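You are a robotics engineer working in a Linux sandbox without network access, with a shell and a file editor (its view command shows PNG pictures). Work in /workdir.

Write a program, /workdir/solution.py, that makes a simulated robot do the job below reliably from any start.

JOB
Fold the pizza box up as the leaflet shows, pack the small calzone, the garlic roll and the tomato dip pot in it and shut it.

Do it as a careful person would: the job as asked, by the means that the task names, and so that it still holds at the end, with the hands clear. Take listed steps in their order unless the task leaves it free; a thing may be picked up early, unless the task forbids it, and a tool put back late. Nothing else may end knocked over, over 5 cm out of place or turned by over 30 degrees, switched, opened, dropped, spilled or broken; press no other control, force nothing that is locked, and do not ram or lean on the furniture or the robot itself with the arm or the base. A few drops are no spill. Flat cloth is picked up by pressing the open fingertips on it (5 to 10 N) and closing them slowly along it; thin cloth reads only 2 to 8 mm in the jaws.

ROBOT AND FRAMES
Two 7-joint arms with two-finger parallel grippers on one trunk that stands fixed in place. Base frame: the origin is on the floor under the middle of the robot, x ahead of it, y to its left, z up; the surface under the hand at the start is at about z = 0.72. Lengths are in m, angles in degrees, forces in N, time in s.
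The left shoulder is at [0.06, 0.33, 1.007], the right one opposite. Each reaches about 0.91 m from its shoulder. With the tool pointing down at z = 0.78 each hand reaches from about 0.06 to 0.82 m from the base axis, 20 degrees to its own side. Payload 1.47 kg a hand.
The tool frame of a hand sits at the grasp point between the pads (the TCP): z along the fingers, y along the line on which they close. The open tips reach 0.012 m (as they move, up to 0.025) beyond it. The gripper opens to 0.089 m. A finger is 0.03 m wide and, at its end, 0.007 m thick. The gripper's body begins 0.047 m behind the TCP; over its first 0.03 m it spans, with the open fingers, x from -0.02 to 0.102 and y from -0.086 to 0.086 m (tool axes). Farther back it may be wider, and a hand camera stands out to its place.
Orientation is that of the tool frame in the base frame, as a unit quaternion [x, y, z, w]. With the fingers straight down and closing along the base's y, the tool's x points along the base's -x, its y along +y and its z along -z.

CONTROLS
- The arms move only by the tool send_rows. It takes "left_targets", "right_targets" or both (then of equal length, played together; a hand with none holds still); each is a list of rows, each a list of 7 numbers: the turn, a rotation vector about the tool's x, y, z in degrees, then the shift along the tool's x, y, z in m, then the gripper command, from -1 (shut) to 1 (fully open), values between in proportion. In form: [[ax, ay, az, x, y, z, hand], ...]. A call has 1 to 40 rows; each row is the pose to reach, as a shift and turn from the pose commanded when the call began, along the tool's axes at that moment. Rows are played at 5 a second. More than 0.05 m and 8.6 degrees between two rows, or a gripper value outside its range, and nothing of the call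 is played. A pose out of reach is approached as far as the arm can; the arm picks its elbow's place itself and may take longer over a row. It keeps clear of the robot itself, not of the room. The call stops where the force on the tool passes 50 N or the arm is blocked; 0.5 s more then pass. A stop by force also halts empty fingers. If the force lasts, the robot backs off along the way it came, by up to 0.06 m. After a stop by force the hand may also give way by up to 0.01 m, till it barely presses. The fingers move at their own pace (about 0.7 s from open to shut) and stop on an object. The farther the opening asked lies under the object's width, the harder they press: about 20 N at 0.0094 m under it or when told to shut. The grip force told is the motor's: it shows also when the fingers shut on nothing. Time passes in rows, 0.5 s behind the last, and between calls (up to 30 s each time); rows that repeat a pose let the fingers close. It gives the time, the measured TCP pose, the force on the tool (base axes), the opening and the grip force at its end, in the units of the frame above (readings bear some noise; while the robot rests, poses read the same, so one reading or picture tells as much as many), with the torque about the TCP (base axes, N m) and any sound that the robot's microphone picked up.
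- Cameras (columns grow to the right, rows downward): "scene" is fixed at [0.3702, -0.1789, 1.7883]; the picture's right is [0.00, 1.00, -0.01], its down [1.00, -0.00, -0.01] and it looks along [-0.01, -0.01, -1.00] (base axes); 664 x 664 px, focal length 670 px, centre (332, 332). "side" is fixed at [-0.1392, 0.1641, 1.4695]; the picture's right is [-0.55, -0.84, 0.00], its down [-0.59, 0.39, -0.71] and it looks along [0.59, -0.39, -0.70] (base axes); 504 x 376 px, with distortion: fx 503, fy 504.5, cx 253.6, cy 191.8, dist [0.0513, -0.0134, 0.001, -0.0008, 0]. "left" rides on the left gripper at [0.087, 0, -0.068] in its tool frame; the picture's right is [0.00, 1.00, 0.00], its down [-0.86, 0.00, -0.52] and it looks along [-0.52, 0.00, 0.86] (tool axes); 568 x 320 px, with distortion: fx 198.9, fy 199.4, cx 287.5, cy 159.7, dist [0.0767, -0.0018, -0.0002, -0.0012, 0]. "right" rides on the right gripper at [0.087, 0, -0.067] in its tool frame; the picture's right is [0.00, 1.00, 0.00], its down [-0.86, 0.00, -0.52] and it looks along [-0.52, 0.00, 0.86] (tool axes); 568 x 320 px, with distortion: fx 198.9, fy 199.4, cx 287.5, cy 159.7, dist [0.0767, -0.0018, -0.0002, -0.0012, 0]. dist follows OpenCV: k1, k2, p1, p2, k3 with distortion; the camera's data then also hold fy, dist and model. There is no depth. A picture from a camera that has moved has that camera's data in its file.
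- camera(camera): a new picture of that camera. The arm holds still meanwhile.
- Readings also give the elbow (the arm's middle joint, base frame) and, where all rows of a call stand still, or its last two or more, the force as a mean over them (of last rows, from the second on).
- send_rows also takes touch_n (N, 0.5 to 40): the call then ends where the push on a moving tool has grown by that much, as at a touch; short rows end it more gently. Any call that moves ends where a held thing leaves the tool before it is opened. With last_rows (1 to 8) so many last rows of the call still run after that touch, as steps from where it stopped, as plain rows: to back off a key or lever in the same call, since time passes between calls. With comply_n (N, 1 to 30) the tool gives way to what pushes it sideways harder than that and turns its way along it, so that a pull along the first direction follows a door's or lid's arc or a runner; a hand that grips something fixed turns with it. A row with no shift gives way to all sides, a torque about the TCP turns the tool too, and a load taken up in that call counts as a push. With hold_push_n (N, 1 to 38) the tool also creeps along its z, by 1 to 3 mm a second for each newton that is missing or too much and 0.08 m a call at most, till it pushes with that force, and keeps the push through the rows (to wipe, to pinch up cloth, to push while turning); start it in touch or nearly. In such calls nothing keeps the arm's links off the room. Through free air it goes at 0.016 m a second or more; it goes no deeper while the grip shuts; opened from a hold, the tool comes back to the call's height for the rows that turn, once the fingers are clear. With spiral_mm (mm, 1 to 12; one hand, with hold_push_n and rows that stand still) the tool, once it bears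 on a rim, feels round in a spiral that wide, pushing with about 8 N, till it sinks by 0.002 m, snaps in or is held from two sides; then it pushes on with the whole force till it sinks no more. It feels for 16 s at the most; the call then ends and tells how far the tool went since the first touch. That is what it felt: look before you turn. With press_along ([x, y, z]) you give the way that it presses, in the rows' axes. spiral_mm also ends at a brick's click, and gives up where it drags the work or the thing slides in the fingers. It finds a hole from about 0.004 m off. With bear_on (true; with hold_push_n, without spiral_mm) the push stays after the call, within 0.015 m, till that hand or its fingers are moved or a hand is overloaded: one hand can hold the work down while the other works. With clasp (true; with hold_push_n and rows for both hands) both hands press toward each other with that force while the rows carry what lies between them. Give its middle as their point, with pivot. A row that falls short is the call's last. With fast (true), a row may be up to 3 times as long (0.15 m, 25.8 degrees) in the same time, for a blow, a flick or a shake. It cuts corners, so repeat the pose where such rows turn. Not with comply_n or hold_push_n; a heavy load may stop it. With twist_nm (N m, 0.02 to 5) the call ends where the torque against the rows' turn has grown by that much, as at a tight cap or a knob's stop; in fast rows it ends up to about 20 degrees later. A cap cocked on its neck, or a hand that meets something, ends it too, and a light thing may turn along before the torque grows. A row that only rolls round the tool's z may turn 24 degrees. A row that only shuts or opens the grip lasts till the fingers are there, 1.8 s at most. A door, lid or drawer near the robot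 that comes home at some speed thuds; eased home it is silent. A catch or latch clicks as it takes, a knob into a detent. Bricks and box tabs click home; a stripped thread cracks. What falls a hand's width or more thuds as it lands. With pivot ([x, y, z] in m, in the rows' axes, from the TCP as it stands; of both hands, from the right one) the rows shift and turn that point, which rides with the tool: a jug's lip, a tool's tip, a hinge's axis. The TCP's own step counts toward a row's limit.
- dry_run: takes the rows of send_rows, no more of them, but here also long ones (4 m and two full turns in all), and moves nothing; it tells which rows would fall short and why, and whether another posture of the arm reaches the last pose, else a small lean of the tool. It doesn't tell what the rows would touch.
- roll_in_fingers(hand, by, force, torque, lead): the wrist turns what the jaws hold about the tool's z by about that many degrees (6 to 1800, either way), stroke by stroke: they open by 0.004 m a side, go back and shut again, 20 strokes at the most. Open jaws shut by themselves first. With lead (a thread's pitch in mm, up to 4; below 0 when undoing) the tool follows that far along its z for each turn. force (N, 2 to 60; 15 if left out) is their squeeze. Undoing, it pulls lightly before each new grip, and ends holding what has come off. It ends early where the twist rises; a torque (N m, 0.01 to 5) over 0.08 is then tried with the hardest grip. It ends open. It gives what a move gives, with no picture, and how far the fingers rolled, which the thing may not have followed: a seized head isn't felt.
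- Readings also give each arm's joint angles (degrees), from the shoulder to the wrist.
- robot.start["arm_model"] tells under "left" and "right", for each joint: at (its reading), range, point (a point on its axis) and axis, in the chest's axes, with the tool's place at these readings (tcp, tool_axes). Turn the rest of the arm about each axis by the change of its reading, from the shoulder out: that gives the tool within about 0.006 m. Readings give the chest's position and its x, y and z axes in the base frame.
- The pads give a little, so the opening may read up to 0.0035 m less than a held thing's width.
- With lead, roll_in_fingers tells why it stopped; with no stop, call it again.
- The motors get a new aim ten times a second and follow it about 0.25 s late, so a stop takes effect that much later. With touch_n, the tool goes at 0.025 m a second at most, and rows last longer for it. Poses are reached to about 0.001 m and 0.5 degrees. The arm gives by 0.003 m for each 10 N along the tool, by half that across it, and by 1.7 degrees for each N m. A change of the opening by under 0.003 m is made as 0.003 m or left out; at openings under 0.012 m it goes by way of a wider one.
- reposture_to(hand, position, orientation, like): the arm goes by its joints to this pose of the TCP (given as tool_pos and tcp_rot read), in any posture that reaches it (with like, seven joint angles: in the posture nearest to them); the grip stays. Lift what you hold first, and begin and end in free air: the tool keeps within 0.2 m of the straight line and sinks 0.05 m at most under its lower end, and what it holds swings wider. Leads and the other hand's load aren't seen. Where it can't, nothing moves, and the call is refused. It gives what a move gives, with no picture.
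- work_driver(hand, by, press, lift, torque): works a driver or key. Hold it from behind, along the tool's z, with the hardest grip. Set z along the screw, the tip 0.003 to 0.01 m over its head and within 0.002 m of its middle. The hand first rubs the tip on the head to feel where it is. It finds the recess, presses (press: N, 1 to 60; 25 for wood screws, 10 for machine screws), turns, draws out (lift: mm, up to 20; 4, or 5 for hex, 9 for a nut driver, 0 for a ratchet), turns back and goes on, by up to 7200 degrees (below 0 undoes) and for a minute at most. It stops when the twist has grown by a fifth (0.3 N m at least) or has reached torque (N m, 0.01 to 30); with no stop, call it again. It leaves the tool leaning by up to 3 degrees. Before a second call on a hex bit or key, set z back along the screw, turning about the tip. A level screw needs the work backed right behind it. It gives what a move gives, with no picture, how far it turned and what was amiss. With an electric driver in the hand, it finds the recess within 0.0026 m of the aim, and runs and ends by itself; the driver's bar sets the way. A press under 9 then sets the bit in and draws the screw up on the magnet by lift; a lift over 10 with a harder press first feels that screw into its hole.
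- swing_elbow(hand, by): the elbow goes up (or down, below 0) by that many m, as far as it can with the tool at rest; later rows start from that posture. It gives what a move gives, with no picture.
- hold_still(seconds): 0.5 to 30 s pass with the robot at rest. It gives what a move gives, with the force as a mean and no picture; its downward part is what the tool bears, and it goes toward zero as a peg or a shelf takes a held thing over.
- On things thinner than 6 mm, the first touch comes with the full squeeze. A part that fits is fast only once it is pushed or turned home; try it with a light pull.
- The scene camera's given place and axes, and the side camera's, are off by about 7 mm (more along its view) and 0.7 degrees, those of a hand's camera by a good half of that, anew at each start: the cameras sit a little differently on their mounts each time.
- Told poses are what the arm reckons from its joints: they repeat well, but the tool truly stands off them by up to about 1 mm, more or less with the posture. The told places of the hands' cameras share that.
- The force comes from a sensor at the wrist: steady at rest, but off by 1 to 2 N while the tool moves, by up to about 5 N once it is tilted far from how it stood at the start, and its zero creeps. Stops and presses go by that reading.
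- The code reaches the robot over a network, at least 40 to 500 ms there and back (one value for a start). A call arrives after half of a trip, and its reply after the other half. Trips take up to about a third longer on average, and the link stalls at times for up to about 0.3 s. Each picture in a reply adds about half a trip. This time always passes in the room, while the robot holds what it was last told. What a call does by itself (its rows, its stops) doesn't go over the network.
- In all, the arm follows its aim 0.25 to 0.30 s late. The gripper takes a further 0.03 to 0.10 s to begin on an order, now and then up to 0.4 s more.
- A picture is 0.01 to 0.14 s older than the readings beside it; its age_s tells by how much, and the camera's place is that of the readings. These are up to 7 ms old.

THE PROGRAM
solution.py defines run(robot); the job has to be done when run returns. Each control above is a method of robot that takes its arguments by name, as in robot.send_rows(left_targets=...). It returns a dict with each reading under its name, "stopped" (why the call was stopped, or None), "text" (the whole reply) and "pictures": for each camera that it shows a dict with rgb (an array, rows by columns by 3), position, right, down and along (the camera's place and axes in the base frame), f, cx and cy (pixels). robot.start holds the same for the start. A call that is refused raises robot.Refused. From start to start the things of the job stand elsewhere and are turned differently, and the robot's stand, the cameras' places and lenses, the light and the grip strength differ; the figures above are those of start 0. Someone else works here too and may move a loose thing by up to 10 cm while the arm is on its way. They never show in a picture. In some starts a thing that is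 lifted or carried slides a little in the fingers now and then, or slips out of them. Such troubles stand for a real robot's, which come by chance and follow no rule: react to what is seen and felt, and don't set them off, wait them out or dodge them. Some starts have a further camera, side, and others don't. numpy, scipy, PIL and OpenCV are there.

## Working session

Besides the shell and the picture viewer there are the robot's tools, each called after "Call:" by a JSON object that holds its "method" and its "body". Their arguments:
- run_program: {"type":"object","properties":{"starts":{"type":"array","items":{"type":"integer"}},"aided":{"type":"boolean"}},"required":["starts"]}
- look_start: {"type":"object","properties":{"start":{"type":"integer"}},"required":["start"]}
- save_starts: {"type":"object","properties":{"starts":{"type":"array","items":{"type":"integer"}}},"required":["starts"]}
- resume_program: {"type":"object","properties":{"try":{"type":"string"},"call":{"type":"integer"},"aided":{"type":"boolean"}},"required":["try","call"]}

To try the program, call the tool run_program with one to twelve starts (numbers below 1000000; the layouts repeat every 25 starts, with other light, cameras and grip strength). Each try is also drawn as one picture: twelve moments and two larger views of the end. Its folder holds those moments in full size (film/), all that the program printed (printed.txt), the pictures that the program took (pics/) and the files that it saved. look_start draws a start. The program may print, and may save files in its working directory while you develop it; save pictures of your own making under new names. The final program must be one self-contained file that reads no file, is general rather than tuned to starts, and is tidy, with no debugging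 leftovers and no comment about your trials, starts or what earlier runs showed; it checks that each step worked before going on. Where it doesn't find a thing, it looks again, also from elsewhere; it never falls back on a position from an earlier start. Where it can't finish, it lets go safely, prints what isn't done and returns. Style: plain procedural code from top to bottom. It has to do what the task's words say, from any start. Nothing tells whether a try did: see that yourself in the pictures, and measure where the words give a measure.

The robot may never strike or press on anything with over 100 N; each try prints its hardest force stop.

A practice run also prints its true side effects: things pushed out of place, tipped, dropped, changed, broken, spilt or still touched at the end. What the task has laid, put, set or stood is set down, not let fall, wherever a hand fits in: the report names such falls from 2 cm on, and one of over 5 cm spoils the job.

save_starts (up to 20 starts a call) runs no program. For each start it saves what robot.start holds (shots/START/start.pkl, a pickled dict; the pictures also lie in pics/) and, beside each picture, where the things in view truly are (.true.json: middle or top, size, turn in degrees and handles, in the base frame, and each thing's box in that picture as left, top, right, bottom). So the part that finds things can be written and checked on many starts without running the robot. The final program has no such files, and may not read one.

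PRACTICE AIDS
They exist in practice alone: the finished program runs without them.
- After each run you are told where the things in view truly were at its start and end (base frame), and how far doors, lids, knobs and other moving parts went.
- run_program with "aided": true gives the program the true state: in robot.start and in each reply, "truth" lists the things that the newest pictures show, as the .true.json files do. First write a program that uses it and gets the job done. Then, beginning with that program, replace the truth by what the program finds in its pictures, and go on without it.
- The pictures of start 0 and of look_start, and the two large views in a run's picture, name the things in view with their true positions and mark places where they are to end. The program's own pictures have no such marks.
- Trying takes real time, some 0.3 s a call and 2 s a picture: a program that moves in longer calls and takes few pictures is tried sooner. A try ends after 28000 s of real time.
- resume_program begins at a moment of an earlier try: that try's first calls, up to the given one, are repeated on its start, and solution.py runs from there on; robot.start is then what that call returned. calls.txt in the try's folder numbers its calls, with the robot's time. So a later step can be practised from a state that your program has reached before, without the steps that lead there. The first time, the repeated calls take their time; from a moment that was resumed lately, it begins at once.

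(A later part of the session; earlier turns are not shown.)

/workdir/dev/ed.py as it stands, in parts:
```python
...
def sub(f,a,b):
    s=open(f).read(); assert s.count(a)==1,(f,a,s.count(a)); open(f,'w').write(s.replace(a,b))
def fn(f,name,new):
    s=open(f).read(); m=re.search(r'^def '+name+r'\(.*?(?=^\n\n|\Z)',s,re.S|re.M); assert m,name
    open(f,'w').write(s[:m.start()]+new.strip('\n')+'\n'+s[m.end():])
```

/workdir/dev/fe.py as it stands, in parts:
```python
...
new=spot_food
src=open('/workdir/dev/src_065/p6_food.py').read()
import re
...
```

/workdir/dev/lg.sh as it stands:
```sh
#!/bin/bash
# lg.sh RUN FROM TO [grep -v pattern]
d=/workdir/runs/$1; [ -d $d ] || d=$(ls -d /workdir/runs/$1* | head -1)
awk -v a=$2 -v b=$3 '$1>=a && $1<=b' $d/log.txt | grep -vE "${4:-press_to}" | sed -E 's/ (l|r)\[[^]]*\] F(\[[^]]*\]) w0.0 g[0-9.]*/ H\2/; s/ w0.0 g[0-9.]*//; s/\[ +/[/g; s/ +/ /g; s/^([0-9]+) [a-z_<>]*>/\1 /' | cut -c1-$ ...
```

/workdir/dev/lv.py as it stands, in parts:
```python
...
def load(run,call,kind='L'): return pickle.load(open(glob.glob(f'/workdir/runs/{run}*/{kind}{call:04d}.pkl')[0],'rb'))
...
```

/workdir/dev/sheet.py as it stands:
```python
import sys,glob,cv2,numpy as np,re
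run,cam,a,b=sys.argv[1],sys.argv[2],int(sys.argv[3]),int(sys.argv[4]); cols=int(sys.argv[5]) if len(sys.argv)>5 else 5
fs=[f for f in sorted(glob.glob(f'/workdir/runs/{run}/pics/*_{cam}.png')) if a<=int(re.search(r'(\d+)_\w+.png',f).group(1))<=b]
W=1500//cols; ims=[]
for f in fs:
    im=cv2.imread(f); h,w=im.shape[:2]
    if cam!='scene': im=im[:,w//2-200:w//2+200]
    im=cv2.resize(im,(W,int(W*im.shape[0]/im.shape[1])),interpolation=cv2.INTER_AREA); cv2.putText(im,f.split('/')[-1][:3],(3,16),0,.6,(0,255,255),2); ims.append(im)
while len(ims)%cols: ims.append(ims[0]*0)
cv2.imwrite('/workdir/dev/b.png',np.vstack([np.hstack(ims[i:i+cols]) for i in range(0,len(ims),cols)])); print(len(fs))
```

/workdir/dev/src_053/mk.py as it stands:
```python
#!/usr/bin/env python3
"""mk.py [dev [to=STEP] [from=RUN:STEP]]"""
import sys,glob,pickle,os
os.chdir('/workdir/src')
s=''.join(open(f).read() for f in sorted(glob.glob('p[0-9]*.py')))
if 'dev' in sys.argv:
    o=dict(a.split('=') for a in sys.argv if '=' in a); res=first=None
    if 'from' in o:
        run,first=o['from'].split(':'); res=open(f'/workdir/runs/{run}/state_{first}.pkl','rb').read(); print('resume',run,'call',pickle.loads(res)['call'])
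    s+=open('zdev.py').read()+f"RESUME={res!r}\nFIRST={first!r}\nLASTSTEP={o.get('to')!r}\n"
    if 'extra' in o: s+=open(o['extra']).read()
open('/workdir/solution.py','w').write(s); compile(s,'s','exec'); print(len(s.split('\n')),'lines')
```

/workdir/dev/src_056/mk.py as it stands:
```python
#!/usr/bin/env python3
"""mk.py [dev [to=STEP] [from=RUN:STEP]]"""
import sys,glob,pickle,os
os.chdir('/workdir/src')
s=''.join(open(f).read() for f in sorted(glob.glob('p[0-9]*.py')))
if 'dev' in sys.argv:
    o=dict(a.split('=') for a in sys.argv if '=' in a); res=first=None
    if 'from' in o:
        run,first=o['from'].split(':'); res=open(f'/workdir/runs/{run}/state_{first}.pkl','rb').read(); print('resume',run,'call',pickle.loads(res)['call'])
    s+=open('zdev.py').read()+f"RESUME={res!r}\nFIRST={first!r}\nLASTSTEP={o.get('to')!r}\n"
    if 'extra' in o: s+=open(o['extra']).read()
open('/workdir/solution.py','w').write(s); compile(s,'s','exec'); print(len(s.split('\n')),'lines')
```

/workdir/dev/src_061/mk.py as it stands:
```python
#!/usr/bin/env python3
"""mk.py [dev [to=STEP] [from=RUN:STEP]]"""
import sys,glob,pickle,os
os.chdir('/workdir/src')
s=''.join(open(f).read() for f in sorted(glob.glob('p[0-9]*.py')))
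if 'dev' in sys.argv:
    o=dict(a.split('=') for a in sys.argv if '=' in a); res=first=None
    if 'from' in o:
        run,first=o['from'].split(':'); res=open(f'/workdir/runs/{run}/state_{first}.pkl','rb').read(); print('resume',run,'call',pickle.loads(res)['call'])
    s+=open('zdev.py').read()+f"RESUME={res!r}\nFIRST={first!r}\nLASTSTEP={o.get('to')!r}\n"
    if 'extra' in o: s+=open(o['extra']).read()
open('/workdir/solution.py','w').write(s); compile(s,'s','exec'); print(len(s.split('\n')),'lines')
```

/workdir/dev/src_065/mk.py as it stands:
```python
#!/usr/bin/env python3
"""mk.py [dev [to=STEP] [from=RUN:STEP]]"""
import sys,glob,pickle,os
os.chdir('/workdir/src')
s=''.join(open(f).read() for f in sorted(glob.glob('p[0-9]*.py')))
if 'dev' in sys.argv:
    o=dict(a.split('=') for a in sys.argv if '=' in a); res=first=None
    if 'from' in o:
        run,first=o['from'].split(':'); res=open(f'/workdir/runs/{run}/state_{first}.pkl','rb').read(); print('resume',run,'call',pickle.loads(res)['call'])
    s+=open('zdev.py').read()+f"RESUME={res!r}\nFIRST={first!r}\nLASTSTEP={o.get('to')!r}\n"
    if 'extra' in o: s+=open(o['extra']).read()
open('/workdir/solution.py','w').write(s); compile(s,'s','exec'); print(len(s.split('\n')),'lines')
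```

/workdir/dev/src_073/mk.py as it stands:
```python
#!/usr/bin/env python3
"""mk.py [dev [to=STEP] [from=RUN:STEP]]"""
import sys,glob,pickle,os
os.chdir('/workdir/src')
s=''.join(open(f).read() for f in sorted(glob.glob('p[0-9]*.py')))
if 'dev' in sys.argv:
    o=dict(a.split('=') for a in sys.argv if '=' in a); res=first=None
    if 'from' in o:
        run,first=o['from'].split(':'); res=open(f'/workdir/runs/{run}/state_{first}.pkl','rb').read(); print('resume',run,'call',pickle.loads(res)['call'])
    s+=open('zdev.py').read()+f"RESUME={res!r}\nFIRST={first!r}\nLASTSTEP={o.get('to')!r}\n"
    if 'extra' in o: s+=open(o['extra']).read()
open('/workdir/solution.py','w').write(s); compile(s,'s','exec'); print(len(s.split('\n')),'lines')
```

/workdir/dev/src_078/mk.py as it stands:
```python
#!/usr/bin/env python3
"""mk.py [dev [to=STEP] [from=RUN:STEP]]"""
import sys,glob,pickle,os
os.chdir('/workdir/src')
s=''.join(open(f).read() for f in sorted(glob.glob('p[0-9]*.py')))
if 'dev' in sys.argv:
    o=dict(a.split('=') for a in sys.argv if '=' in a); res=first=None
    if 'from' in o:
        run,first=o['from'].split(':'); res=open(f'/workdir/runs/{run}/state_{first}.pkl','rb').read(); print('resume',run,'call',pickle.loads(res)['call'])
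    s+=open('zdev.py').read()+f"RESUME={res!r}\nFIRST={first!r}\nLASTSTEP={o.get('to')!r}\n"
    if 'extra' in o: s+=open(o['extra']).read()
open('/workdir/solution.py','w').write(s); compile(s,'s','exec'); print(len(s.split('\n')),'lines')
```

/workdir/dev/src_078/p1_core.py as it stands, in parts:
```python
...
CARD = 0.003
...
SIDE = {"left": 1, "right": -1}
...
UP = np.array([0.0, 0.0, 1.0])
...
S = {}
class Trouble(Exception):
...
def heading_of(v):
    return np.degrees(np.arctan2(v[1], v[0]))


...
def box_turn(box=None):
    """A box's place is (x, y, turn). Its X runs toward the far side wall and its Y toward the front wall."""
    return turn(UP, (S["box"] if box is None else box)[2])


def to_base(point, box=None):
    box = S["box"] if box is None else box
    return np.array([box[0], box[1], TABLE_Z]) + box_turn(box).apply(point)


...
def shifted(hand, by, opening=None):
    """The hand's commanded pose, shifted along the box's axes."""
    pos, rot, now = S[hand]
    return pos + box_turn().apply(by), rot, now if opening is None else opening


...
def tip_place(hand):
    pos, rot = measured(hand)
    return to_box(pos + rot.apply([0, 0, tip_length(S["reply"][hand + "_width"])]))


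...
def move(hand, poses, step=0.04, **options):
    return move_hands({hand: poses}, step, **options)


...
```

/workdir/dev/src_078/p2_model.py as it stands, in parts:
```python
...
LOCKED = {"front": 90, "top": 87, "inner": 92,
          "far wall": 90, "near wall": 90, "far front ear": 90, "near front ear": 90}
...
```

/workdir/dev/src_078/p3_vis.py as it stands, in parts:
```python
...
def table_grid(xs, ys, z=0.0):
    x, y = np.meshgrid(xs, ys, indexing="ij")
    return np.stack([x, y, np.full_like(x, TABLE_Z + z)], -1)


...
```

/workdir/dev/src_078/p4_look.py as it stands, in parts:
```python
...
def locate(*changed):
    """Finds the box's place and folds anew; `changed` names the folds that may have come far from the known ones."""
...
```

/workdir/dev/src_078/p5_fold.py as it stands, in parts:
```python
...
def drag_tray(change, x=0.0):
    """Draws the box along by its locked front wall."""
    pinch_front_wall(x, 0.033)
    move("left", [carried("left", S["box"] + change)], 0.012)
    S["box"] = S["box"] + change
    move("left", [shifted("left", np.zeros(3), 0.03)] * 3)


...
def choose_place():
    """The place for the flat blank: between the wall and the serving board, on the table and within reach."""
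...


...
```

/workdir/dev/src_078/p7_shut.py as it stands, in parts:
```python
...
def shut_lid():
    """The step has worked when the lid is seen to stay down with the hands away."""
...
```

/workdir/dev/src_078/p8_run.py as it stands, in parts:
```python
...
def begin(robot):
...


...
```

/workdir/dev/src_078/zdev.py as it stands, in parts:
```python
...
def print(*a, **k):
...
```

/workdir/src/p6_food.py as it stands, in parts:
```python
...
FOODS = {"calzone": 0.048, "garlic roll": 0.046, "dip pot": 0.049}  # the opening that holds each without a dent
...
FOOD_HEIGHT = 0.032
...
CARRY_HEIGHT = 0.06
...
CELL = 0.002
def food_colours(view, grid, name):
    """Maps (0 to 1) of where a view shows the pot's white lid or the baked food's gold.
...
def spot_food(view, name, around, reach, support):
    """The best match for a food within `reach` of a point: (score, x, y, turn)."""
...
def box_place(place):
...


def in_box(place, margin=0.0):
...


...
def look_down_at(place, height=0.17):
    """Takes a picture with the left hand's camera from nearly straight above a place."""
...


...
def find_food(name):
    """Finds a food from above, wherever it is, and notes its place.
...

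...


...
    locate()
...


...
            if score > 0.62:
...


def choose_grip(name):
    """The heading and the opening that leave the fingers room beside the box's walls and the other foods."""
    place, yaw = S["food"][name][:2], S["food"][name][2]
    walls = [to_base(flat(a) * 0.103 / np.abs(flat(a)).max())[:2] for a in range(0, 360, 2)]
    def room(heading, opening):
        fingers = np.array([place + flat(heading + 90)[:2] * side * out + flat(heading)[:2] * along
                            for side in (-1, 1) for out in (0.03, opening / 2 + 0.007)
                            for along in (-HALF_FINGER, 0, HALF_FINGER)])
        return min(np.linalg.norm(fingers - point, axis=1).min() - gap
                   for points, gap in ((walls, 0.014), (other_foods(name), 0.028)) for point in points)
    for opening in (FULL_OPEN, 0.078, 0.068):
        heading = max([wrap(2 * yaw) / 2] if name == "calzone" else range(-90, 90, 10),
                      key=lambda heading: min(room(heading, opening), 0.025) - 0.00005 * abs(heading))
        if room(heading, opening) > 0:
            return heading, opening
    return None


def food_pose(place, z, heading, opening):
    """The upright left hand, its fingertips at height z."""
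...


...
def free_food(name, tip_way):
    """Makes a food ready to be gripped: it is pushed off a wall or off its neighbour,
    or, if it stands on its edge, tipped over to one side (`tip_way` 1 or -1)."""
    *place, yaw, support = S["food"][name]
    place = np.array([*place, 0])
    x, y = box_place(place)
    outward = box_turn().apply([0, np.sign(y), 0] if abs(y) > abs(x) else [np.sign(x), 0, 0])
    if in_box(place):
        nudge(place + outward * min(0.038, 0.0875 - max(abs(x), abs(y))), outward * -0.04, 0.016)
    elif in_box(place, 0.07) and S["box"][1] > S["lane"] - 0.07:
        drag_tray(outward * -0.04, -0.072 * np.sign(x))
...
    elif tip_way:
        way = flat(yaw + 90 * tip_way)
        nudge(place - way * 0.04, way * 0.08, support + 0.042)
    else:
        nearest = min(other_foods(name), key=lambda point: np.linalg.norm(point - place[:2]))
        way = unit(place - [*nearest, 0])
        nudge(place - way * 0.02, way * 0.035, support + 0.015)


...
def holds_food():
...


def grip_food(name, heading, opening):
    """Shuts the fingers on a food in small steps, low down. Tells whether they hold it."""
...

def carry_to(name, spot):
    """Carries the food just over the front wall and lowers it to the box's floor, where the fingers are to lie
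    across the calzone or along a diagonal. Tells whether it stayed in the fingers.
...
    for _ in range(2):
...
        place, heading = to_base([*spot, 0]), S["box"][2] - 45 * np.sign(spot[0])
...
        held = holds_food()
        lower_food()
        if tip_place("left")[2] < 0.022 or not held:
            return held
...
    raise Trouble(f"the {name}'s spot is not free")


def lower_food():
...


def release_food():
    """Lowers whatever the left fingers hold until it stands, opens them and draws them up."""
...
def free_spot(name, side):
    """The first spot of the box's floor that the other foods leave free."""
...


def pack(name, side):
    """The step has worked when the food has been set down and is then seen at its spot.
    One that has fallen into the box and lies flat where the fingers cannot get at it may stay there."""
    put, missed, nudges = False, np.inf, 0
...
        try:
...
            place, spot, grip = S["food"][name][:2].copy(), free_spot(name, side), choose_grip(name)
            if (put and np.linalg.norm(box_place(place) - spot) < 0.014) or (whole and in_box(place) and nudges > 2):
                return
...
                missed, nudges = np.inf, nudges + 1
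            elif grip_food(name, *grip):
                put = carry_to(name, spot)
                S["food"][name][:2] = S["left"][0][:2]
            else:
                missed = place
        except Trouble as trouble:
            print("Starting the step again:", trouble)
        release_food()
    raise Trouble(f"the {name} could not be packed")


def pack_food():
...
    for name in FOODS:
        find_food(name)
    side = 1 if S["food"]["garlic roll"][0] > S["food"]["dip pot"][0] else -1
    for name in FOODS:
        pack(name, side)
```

```bash
cd /workdir/src; cp -r ../src ../dev/src_078; python3 - <<'E'
exec(open('/workdir/dev/ed.py').read())
sub('p6_food.py','''def choose_grip(name):''','''def stands_on_edge(place):
    """Tells whether the garlic roll shows a narrow outline, and notes the heading of its long side."""
    grid = table_grid(*(middle + np.arange(-20, 21) * CELL for middle in place[:2]), place[3] + FOOD_HEIGHT / 2)
    spreads = [np.linalg.eigh(np.cov(grid[..., :2].reshape(-1, 2).T, aweights=gold.ravel() + 1e-9))
               for gold in food_colours(look_down_at(place), grid, "garlic roll")]
    (short, long), axes = min(spreads, key=lambda spread: spread[0][1] / spread[0][0])
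    place[2] = heading_of(axes[:, 1])
    return long > 1.5 * short


def follow_box(name):
    """Finds the box anew. The foods that lie in it, other than the one named, have gone along with it."""
    locate()
    before, S["food box"] = S["food box"], S["box"]
    for other, place in S["food"].items():
        inside = box_turn(before).inv().apply([*(place[:2] - before[:2]), 0])
        if other != name and np.abs(inside).max() < 0.103:
            place[:3] = *to_base(inside)[:2], place[2] + S["box"][2] - before[2]


def look_into_box(name):
    """Notes anew where the foods in the box lie, other than the one named."""
    for other, place in S["food"].items():
        if other != name and in_box(place):
            score, *found = spot_food(look_down_at(place), other, place[:2], 0.06, CARD)
            if score > 0.62:
                place[:3] = found


def choose_grip(name):''')
sub('p6_food.py','''        drag_tray(outward * -0.04, -0.072 * np.sign(x))
''','''        drag_tray(outward * -0.04, -0.072 * np.sign(x))
        follow_box(name)
''')
fn('p6_food.py','carry_to','''def carry_to(name, spot):
    """Carries the food just over the front wall and lowers it to the box's floor, where the fingers are to lie
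    across the calzone or along a diagonal. Tells whether it stayed in the fingers.
    If the spot proves to be taken, the food is carried back."""
    def lifted():
        return shifted("left", UP * (CARRY_HEIGHT - tip_place("left")[2]))
    back = food_pose(S["food"][name], CARRY_HEIGHT, heading_of(S["left"][1].apply([1, 0, 0])), FOODS[name])
    for _ in range(2):
        follow_box(name)
        place, heading = to_base([*spot, 0]), S["box"][2] - 45 * np.sign(spot[0])
        move("left", [lifted()] * 2 + [food_pose(place, CARRY_HEIGHT, heading, FOODS[name])] * 2, 0.025)
        held = holds_food()
        lower_food()
        if tip_place("left")[2] < 0.022 or not held:
            return held
    move("left", [lifted(), back], 0.025)
    raise Trouble(f"the {name}'s spot is not free")
''')
fn('p6_food.py','pack','''def pack(name, side):
    """The step has worked when the food has been set down and is then seen at its spot.
    One that has fallen into the box and lies flat where the fingers cannot get at it may stay there."""
    put, missed, nudges = False, np.inf, 0
    for attempt in range(12):
        try:
            whole, on_edge = find_food(name), False
            follow_box(name)
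            if attempt and not put:
                on_edge = name == "garlic roll" and not in_box(S["food"][name]) and stands_on_edge(S["food"][name])
                look_into_box(name)
            place, spot, grip = S["food"][name][:2].copy(), free_spot(name, side), choose_grip(name)
            if (put and np.linalg.norm(box_place(place) - spot) < 0.014) or (whole and in_box(place) and nudges > 2):
                return
            put, askew = False, (on_edge and nudges < 5) or (not whole and nudges < 2)
            if not grip or askew or np.linalg.norm(place - missed) < 0.008:
                free_food(name, (-1) ** nudges if grip and (on_edge or name == "calzone") else 0)
                missed, nudges = np.inf, nudges + 1
            elif grip_food(name, *grip):
                put = carry_to(name, spot)
                S["food"][name][:2] = S["left"][0][:2]
            else:
                missed = place
        except Trouble as trouble:
            print("Starting the step again:", trouble)
        release_food()
    raise Trouble(f"the {name} could not be packed")
''')
sub('p6_food.py','''def pack_food():
''','''def pack_food():
    S["food box"] = S["box"]
''')
E
cat > x/e7.py <<E
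def run(robot):
    begin(robot)
    st = pickle.loads($(python3 -c "print(repr(open('/workdir/runs/078_start7307/L0013.pkl','rb').read() and __import__('pickle').dumps(__import__('pickle').load(open('/workdir/runs/078_start7307/L0013.pkl','rb'))['after'])))"))
    keep = {h: S[h] for h in SIDE}
    S.update(st); S.update(keep); choose_place()
    S['home'], S['lane'] = max(S["edge"] + 0.12, 0.438), min(S["board"] - 0.135, S["wall"] + 0.66)
    S.update(box=np.array([0.438, -0.085, 0.0]), locked=True)
    S['folds'].update(LOCKED); S['folds'].update({'far wing': 96, 'near wing': 98, 'far back ear': 88, 'near back ear': 88, 'back': 32, 'lid': -1, 'flap': 59})
    D['call'] = 716
    S['food'] = {'calzone': np.array([.437, -.129, 0, CARD]), 'garlic roll': np.array([.399, -.046, 0, .012]), 'dip pot': np.array([.513, .165, 0, .012])}
    find_food('calzone'); locate(); S['food box'] = S['box']
    for name in ('garlic roll', 'dip pot'):
        pack(name, -1)
    shut_lid()
    print('done')
E
./mk.py dev extra=x/e7.py; sed -n 711,720p ../runs/077_start7307/calls.txt
```

```text
1662 lines
711 1044.4 s camera
712 1044.5 s camera
713 1047.3 s send_rows
714 1048.8 s send_rows
715 1052.4 s send_rows
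716 1054.6 s send_rows
717 1056.0 s send_rows
718 1058.1 s send_rows
719 1058.1 s camera
720 1059.8 s send_rows
```

Call:
{"method": "resume_program", "body": {"try": "077_start7307", "call": 716, "aided": true}}

```text
start 7307: the program ran to its end; ended at 1316 s after 177 calls; force stops 0; side effects: none; picture: runs/079_start7307/film.png
truly, at the start (base frame, m): pizza box middle [0.402, -0.208, 0.721], turned 163.0 degrees; small calzone middle [0.318, 0.11, 0.748], turned 106.0 degrees; pizza box inside top [0.402, -0.21, 0.723], turned 163.0 degrees; garlic roll middle [0.434, 0.142, 0.748], turned -74.0 degrees; tomato dip pot middle [0.513, 0.165, 0.748], turned 106.0 degrees; box leaflet middle [0.714, -0.199, 0.853], turned -81.0 degrees; serving board middle [0.4, 0.133, 0.726], turned 106.0 degrees; pizza box left side middle [0.523, -0.245, 0.721], turned to 0.0 degrees (shut 90.0, open 0.0); pizza box left back ear middle [0.485, -0.369, 0.721], turned to 0.0 degrees (shut 90.0, open 0.0); pizza box inner wall middle [0.456, -0.031, 0.721], turned to 0.0 degrees (shut 90.0, open 0.0); pizza box back wall middle [0.365, -0.334, 0.721], turned to -0.0 degrees (shut 90.0, open 0.0); pizza box left front ear middle [0.561, -0.118, 0.721], turned to -0.0 degrees (shut 90.0, open 0.0); pizza box wall top middle [0.448, -0.057, 0.721], turned to 0.0 degrees (shut 90.0, open 0.0); pizza box left lid wing middle [0.438, -0.49, 0.721], turned to 0.0 degrees (shut 90.0, open 0.0); folded red t-shirt middle [0.38, 0.392, 0.751], turned -89.0 degrees; pizza box front wall middle [0.44, -0.083, 0.721], turned to -0.0 degrees (shut 90.0, open 0.0)
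truly, at the end (base frame, m): pizza box middle [0.437, -0.089, 0.721], turned 180.0 degrees; small calzone middle [0.435, -0.13, 0.739], turned 89.0 degrees; pizza box inside top [0.437, -0.091, 0.723], turned 180.0 degrees; pizza box wall top middle [0.438, 0.015, 0.77], turned to 84.9 degrees (shut 90.0, open 0.0); pizza box front wall middle [0.438, 0.018, 0.746], turned to 89.4 degrees (shut 90.0, open 0.0); pizza box left front ear middle [0.51, 0.014, 0.746], turned to 89.6 degrees (shut 90.0, open 0.0); pizza box lid flap middle [0.438, 0.006, 0.751], turned to 87.3 degrees (shut 90.0, open 0.0); serving board middle [0.4, 0.133, 0.726], turned 106.0 degrees; pizza box inner wall middle [0.438, 0.011, 0.747], turned to 94.3 degrees (shut 90.0, open 0.0); pizza box right front ear middle [0.365, 0.015, 0.746], turned to 89.6 degrees (shut 90.0, open 0.0); pizza box lid middle [0.437, -0.096, 0.77], turned to 92.2 degrees (shut 90.0, open 0.0); pizza box left lid wing middle [0.532, -0.093, 0.751], turned to 95.5 degrees (shut 90.0, open 0.0); pizza box left side middle [0.539, -0.09, 0.746], turned to 89.9 degrees (shut 90.0, open 0.0); pizza box right lid wing middle [0.343, -0.092, 0.751], turned to 97.8 degrees (shut 90.0, open 0.0); pizza box right side middle [0.336, -0.088, 0.746], turned to 89.9 degrees (shut 90.0, open 0.0); folded red t-shirt middle [0.38, 0.392, 0.751], turned -89.0 degrees
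truly, parts that move: pizza box left side turns from 90 (shut) to 0 (open) degrees: 0 at the start, 0 to 158.1 on the way, 89.9 at the end; pizza box left back ear turns from 90 (shut) to 0 (open) degrees: 0 at the start, -69.9 to 151 on the way, 89.4 at the end; pizza box inner wall turns from 90 (shut) to 0 (open) degrees: 0 at the start, 0 to 109 on the way, 94.3 at the end; pizza box back wall turns from 90 (shut) to 0 (open) degrees: -0 at the start, -0.1 to 90.5 on the way, 87.4 at the end; pizza box left front ear turns from 90 (shut) to 0 (open) degrees: -0 at the start, -70 to 149.5 on the way, 89.6 at the end; pizza box wall top turns from 90 (shut) to 0 (open) degrees: 0 at the start, 0 to 98.2 on the way, 84.9 at the end; pizza box left lid wing turns from 90 (shut) to 0 (open) degrees: 0 at the start, 0 to 161 on the way, 95.5 at the end; pizza box front wall turns from 90 (shut) to 0 (open) degrees: -0 at the start, -0 to 90.6 on the way, 89.4 at the end
893 done
```

```bash
cd /workdir; W=150 dev/lg.sh 079 716 850 "press_to|travel|rise|^[0-9]+ +! +heard" | cut -c1-150 | head -90; python3 - <<'E'
import glob,pickle
f=sorted(glob.glob('/workdir/runs/079_start7307/L*.pkl'))[-1]
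T=pickle.load(open(f,'rb'))['T']
for k in ('garlic roll','tomato dip pot','small calzone'): print(k,{a:T[k].get(a) for a in ('centre','tilt','yaw')})
E
python3 dev/sheet.py 079_start7307 left 0 2000 8
```

```text
719 SPOT calzone 0.91 [0.437 -0.129 0. ] 0.012 err[0. 1.] z0.019 yaw89.0 tilt0
721 SPOT calzone 0.86 [0.439 -0.129 0. ] 0.012 err[2. 1.] z0.019 yaw89.0 tilt0
721 SPOT calzone 0.91 [0.437 -0.129 0. ] 0.003 err[0. 1.] z0.019 yaw89.0 tilt0
724 LOCATE [0.439 -0.09 0.106] [0.89] err[0.3 -1.2 -0.2] 0.4s
726 SPOT garlic roll 0.57 [0.419 0.042 0. ] 0.012 err[-2. 5.] z0.025 yaw27.0 tilt104
728 SPOT garlic roll 0.66 [0.419 0.042 0. ] 0.012 err[-2. 5.] z0.025 yaw27.0 tilt104
728 SPOT garlic roll 0.70 [0.417 0.04 0. ] 0.0 err[-4. 3.] z0.025 yaw27.0 tilt104
731 LOCATE [0.439 -0.089 0.165] [0.92] err[0.1 -0.2 -0.1] fbe:92/89 0.4s
735 LOCATE [0.438 -0.09 0.242] [0.86] err[-0.2 -1. -0. ] fbe:92/89 0.5s
736 pinch_front_wall l*[71. 102.8 32.6] F[0.4 0.7 0.1] w30.4 
737 pinch_front_wall l*[71. 102.8 32.3] F[0.2 0.5 -0.1] w9.5 g27.8 inner=94
738 drag_tray l*[70.9 62.7 32.1] F[-0.1 0.7 0.1] w9.5 g28.3 
739 drag_tray l*[71. 102.8 32.1] F[0.3 0.4 -0.1] w29.6 
742 LOCATE [0.438 -0.13 -0.124] [0.93] err[0.1 -0.3 -0.1] fbe:91/89 0.4s
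743 release_food l*[69.9 103.9 78.5] F[0.3 0.5 0. ] w67.7 
746 SPOT garlic roll 0.79 [0.419 0.034 0. ] 0.012 err[-2. 5.] z0.021 yaw48.0 tilt123
748 SPOT garlic roll 0.77 [0.421 0.032 0. ] 0.012 err[0. 3.] z0.021 yaw48.0 tilt123
748 SPOT garlic roll 0.82 [0.417 0.032 0. ] 0.0 err[-4. 3.] z0.021 yaw48.0 tilt123
751 LOCATE [0.438 -0.13 -0.112] [0.95] err[0.2 -0.2 -0.1] 0.5s
755 SPOT calzone 0.91 [0.436 -0.169 0. ] 0.003 err[-1. 1.] z0.019 yaw89.0 tilt0
759 LOCATE [0.438 -0.13 -0.1 ] [0.9] err[-0.1 -0.7 -0.1] 0.5s
760 pinch_front_wall l*[71.1 102.7 31.6] F[0.5 0.2 0.1] w30.4 
761 pinch_front_wall l*[71.4 102.9 31.5] F[0.9 0.9 1.5] w9.5 g28.0 
762 drag_tray l*[71. 62.3 32.2] F[0.1 0.4 -0.1] w9.5 g28.0 
763 drag_tray l*[71. 102.5 32.1] F[0.4 0.7 -0.3] w29.6 top=86
766 LOCATE [0.438 -0.171 -0.317] [0.92] err[0.1 0.2 -0.2] 0.4s
767 release_food l*[70.9 104. 78.5] F[0.6 0.8 0. ] w67.7 
770 SPOT garlic roll 0.79 [0.419 0.032 0. ] 0.012 err[-2. 3.] z0.021 yaw48.0 tilt123
772 SPOT garlic roll 0.77 [0.421 0.032 0. ] 0.012 err[0. 3.] z0.021 yaw48.0 tilt123
772 SPOT garlic roll 0.82 [0.417 0.032 0. ] 0.0 err[-4. 3.] z0.021 yaw48.0 tilt123
775 LOCATE [0.437 -0.17 -0.221] [0.94] err[-0.2 0.7 -0.1] 0.5s
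779 SPOT calzone 0.90 [0.435 -0.209 0. ] 0.003 err[-1. 2.] z0.019 yaw89.0 tilt0
781 nudge l*[-26.4 240.6 41.8] F[0.6 0.6 0.1] 
782 nudge l*[-15.5 161.1 42.3] F[0.5 0.6 0.1] 
783 nudge l*[-16.2 165.3 51.6] F[0.6 0.5 -0.1] 
786 SPOT garlic roll 0.93 [0.421 0.014 0. ] 0.012 err[0. 0.] z0.016 yaw64.0 tilt169
788 SPOT garlic roll 0.92 [0.421 0.014 0. ] 0.012 err[0. 0.] z0.016 yaw64.0 tilt169
788 SPOT garlic roll 0.93 [0.419 0.014 0. ] 0.0 err[-2. 0.] z0.016 yaw64.0 tilt169
791 LOCATE [0.437 -0.17 -0.216] [0.94] err[-0.2 0.5 -0.1] 0.5s
795 SPOT calzone 0.90 [0.437 -0.209 0. ] 0.003 err[1. 2.] z0.019 yaw89.0 tilt0
797 SPOT garlic roll 0.92 [0.419 0.02 0. ] 0.0 err[-2. 6.] z0.016 yaw64.0 tilt169
798 grip_food l*[-18.3 184.1 3. ] F[0.4 0.7 0.1] w88.4 
799 grip_food l*[-18.6 183.8 3.1] F[0.5 0.8 -0.2] w62.4 
800 grip_food l*[-17.4 183.2 4.4] F[0.3 1. 2.8] w46.7 g3.0 
803 LOCATE [0.437 -0.17 -0.196] [0.93] err[-0.3 0.7 -0. ] 0.4s
804 carry_to l*[-38.6 38.8 60.7] F[0.7 0.8 -0.4] w46.7 g2.3 
805 lower_food l*[-37.6 39.2 6.7] F[0.8 0.4 -0.2] w46.7 g2.0 
806 release_food l*[-38.5 39.6 51.1] F[0.7 0.6 -0.1] w67.2 
809 SPOT garlic roll 0.90 [0.402 -0.126 0. ] 0.012 err[-3. 2.] z0.019 yaw176.0 tilt169
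811 SPOT garlic roll 0.93 [0.404 -0.126 0. ] 0.012 err[-1. 2.] z0.019 yaw176.0 tilt169
811 SPOT garlic roll 0.90 [0.402 -0.126 0. ] 0.003 err[-3. 2.] z0.019 yaw176.0 tilt169
814 LOCATE [0.437 -0.171 -0.239] [0.93] err[-0.1 -0.2 -0.1] 0.4s
816 SPOT dip pot 0.90 [0.513 0.165 0. ] 0.012 err[0. 0.] z0.028 yaw106.0 tilt0
818 SPOT dip pot 0.89 [0.513 0.165 0. ] 0.012 err[0. 0.] z0.028 yaw106.0 tilt0
818 SPOT dip pot 0.89 [0.513 0.165 0. ] 0.012 err[0. 0.] z0.028 yaw106.0 tilt0
821 LOCATE [0.437 -0.169 -0.211] [0.92] err[-0.2 1.8 -0.1] 0.5s
823 SPOT dip pot 0.89 [0.515 0.165 0. ] 0.012 err[2. 0.] z0.028 yaw106.0 tilt0
824 grip_food l*[74.6 333.5 15.5] F[0.2 1. 0. ] w88.7 
825 grip_food l*[74.4 333.5 15.6] F[0.5 0.5 -0.4] w62.1 
826 grip_food l*[74.6 333.4 16.3] F[0.6 0.6 0.6] w52.4 g16.5 
829 LOCATE [0.437 -0.17 -0.21 ] [0.94] err[-0.3 0.7 -0.1] 0.4s
830 carry_to l*[38. 38.4 62. ] F[0.9 0.7 -0.4] w52.4 g16.2 
831 lower_food l*[38.5 38.7 7.8] F[0.8 0.4 0.5] w52.4 g16.2 
832 release_food l*[38. 38.7 51.3] F[0.8 0.7 -0.1] w66.8 
835 SPOT dip pot 0.85 [0.476 -0.131 0. ] 0.012 err[-0. 0.] z0.019 yaw60.0 tilt0
837 SPOT dip pot 0.82 [0.478 -0.131 0. ] 0.012 err[2. 0.] z0.019 yaw60.0 tilt0
837 SPOT dip pot 0.87 [0.476 -0.131 0. ] 0.003 err[-0. 0.] z0.019 yaw60.0 tilt0
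840 LOCATE [0.438 -0.17 -0.259] [0.93] err[-0. 0. -0.1] 0.6s
844 LOCATE [0.437 -0.171 -0.223] [0.88] err[-0.1 -0.8 -0.1] 0.5s
845 pinch_front_wall l*[-0.1 103.1 33.5] F[0.8 0.5 -0.2] w29.6 
846 pinch_front_wall l*[-0.3 103.3 33.4] F[0.6 0.7 0. ] w9.5 g28.2 inner=95
847 drag_tray l*[-0.2 182.7 33.5] F[0.5 0. -0.3] w9.5 g27.7 
848 drag_tray l*[0.1 102.7 33.4] F[0.3 0.4 -0.4] w29.6 inner=94
garlic roll {'centre': [0.404, -0.046, 0.739], 'tilt': 169, 'yaw': 176.0}
tomato dip pot {'centre': [0.476, -0.049, 0.739], 'tilt': 0, 'yaw': 60.0}
small calzone {'centre': [0.435, -0.13, 0.739], 'tilt': 0, 'yaw': 89.0}
42
```

View /workdir/dev/b.png

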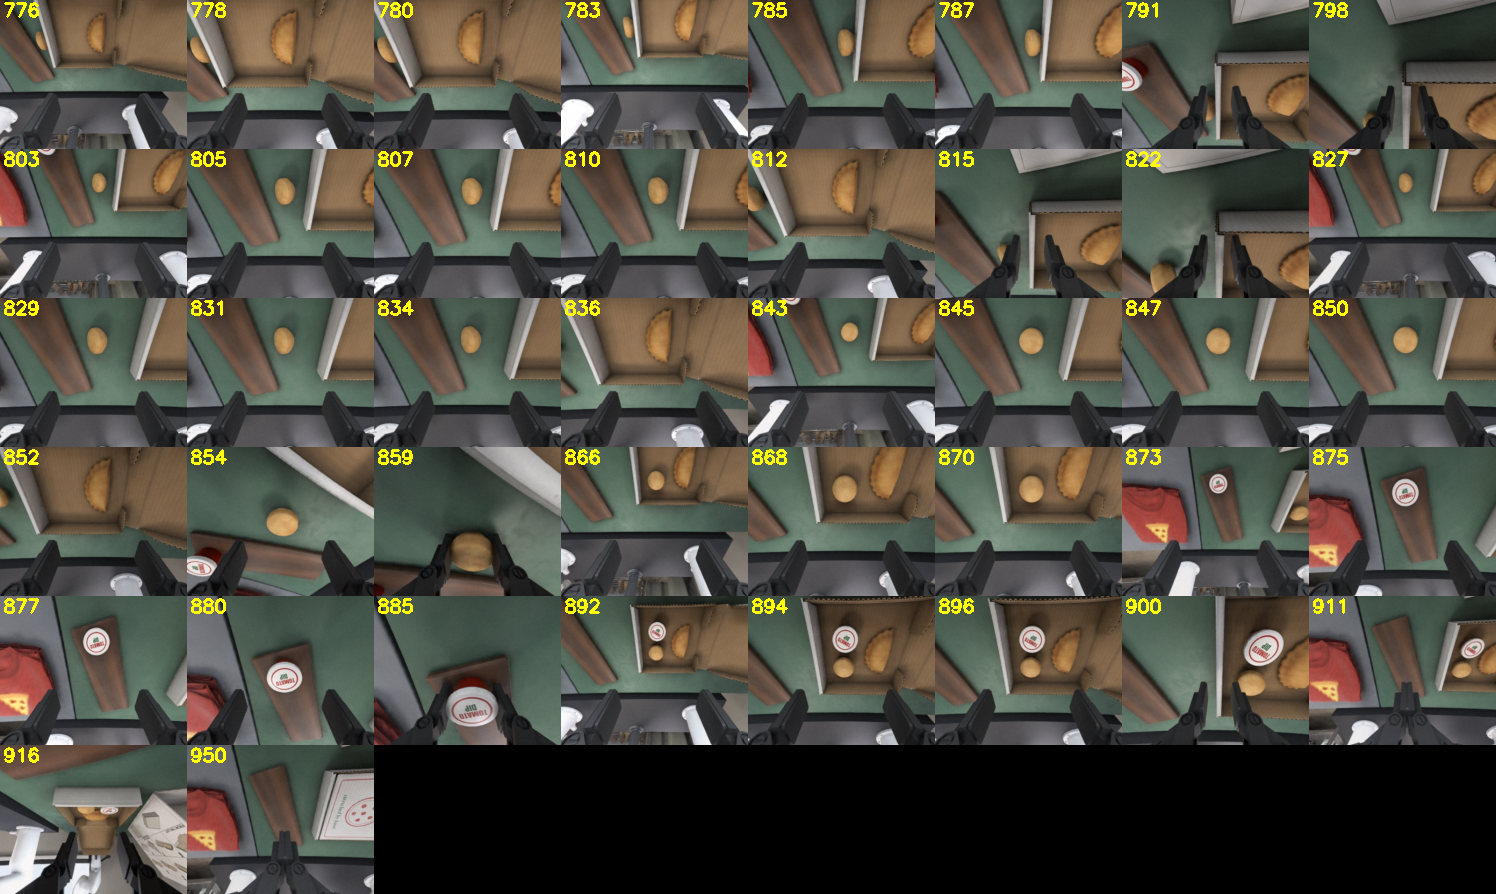

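```bash
cd /workdir/src; ./mk.py; cd ..; awk 'length>120' solution.py | wc -l; grep -c "truth\|pickle" solution.py; python3 -m pyflakes solution.py 2>&1 | head; cp solution.py dev/solution_080.py
```

```text
1539 lines
0
0
python3.13: No module named pyflakes
```

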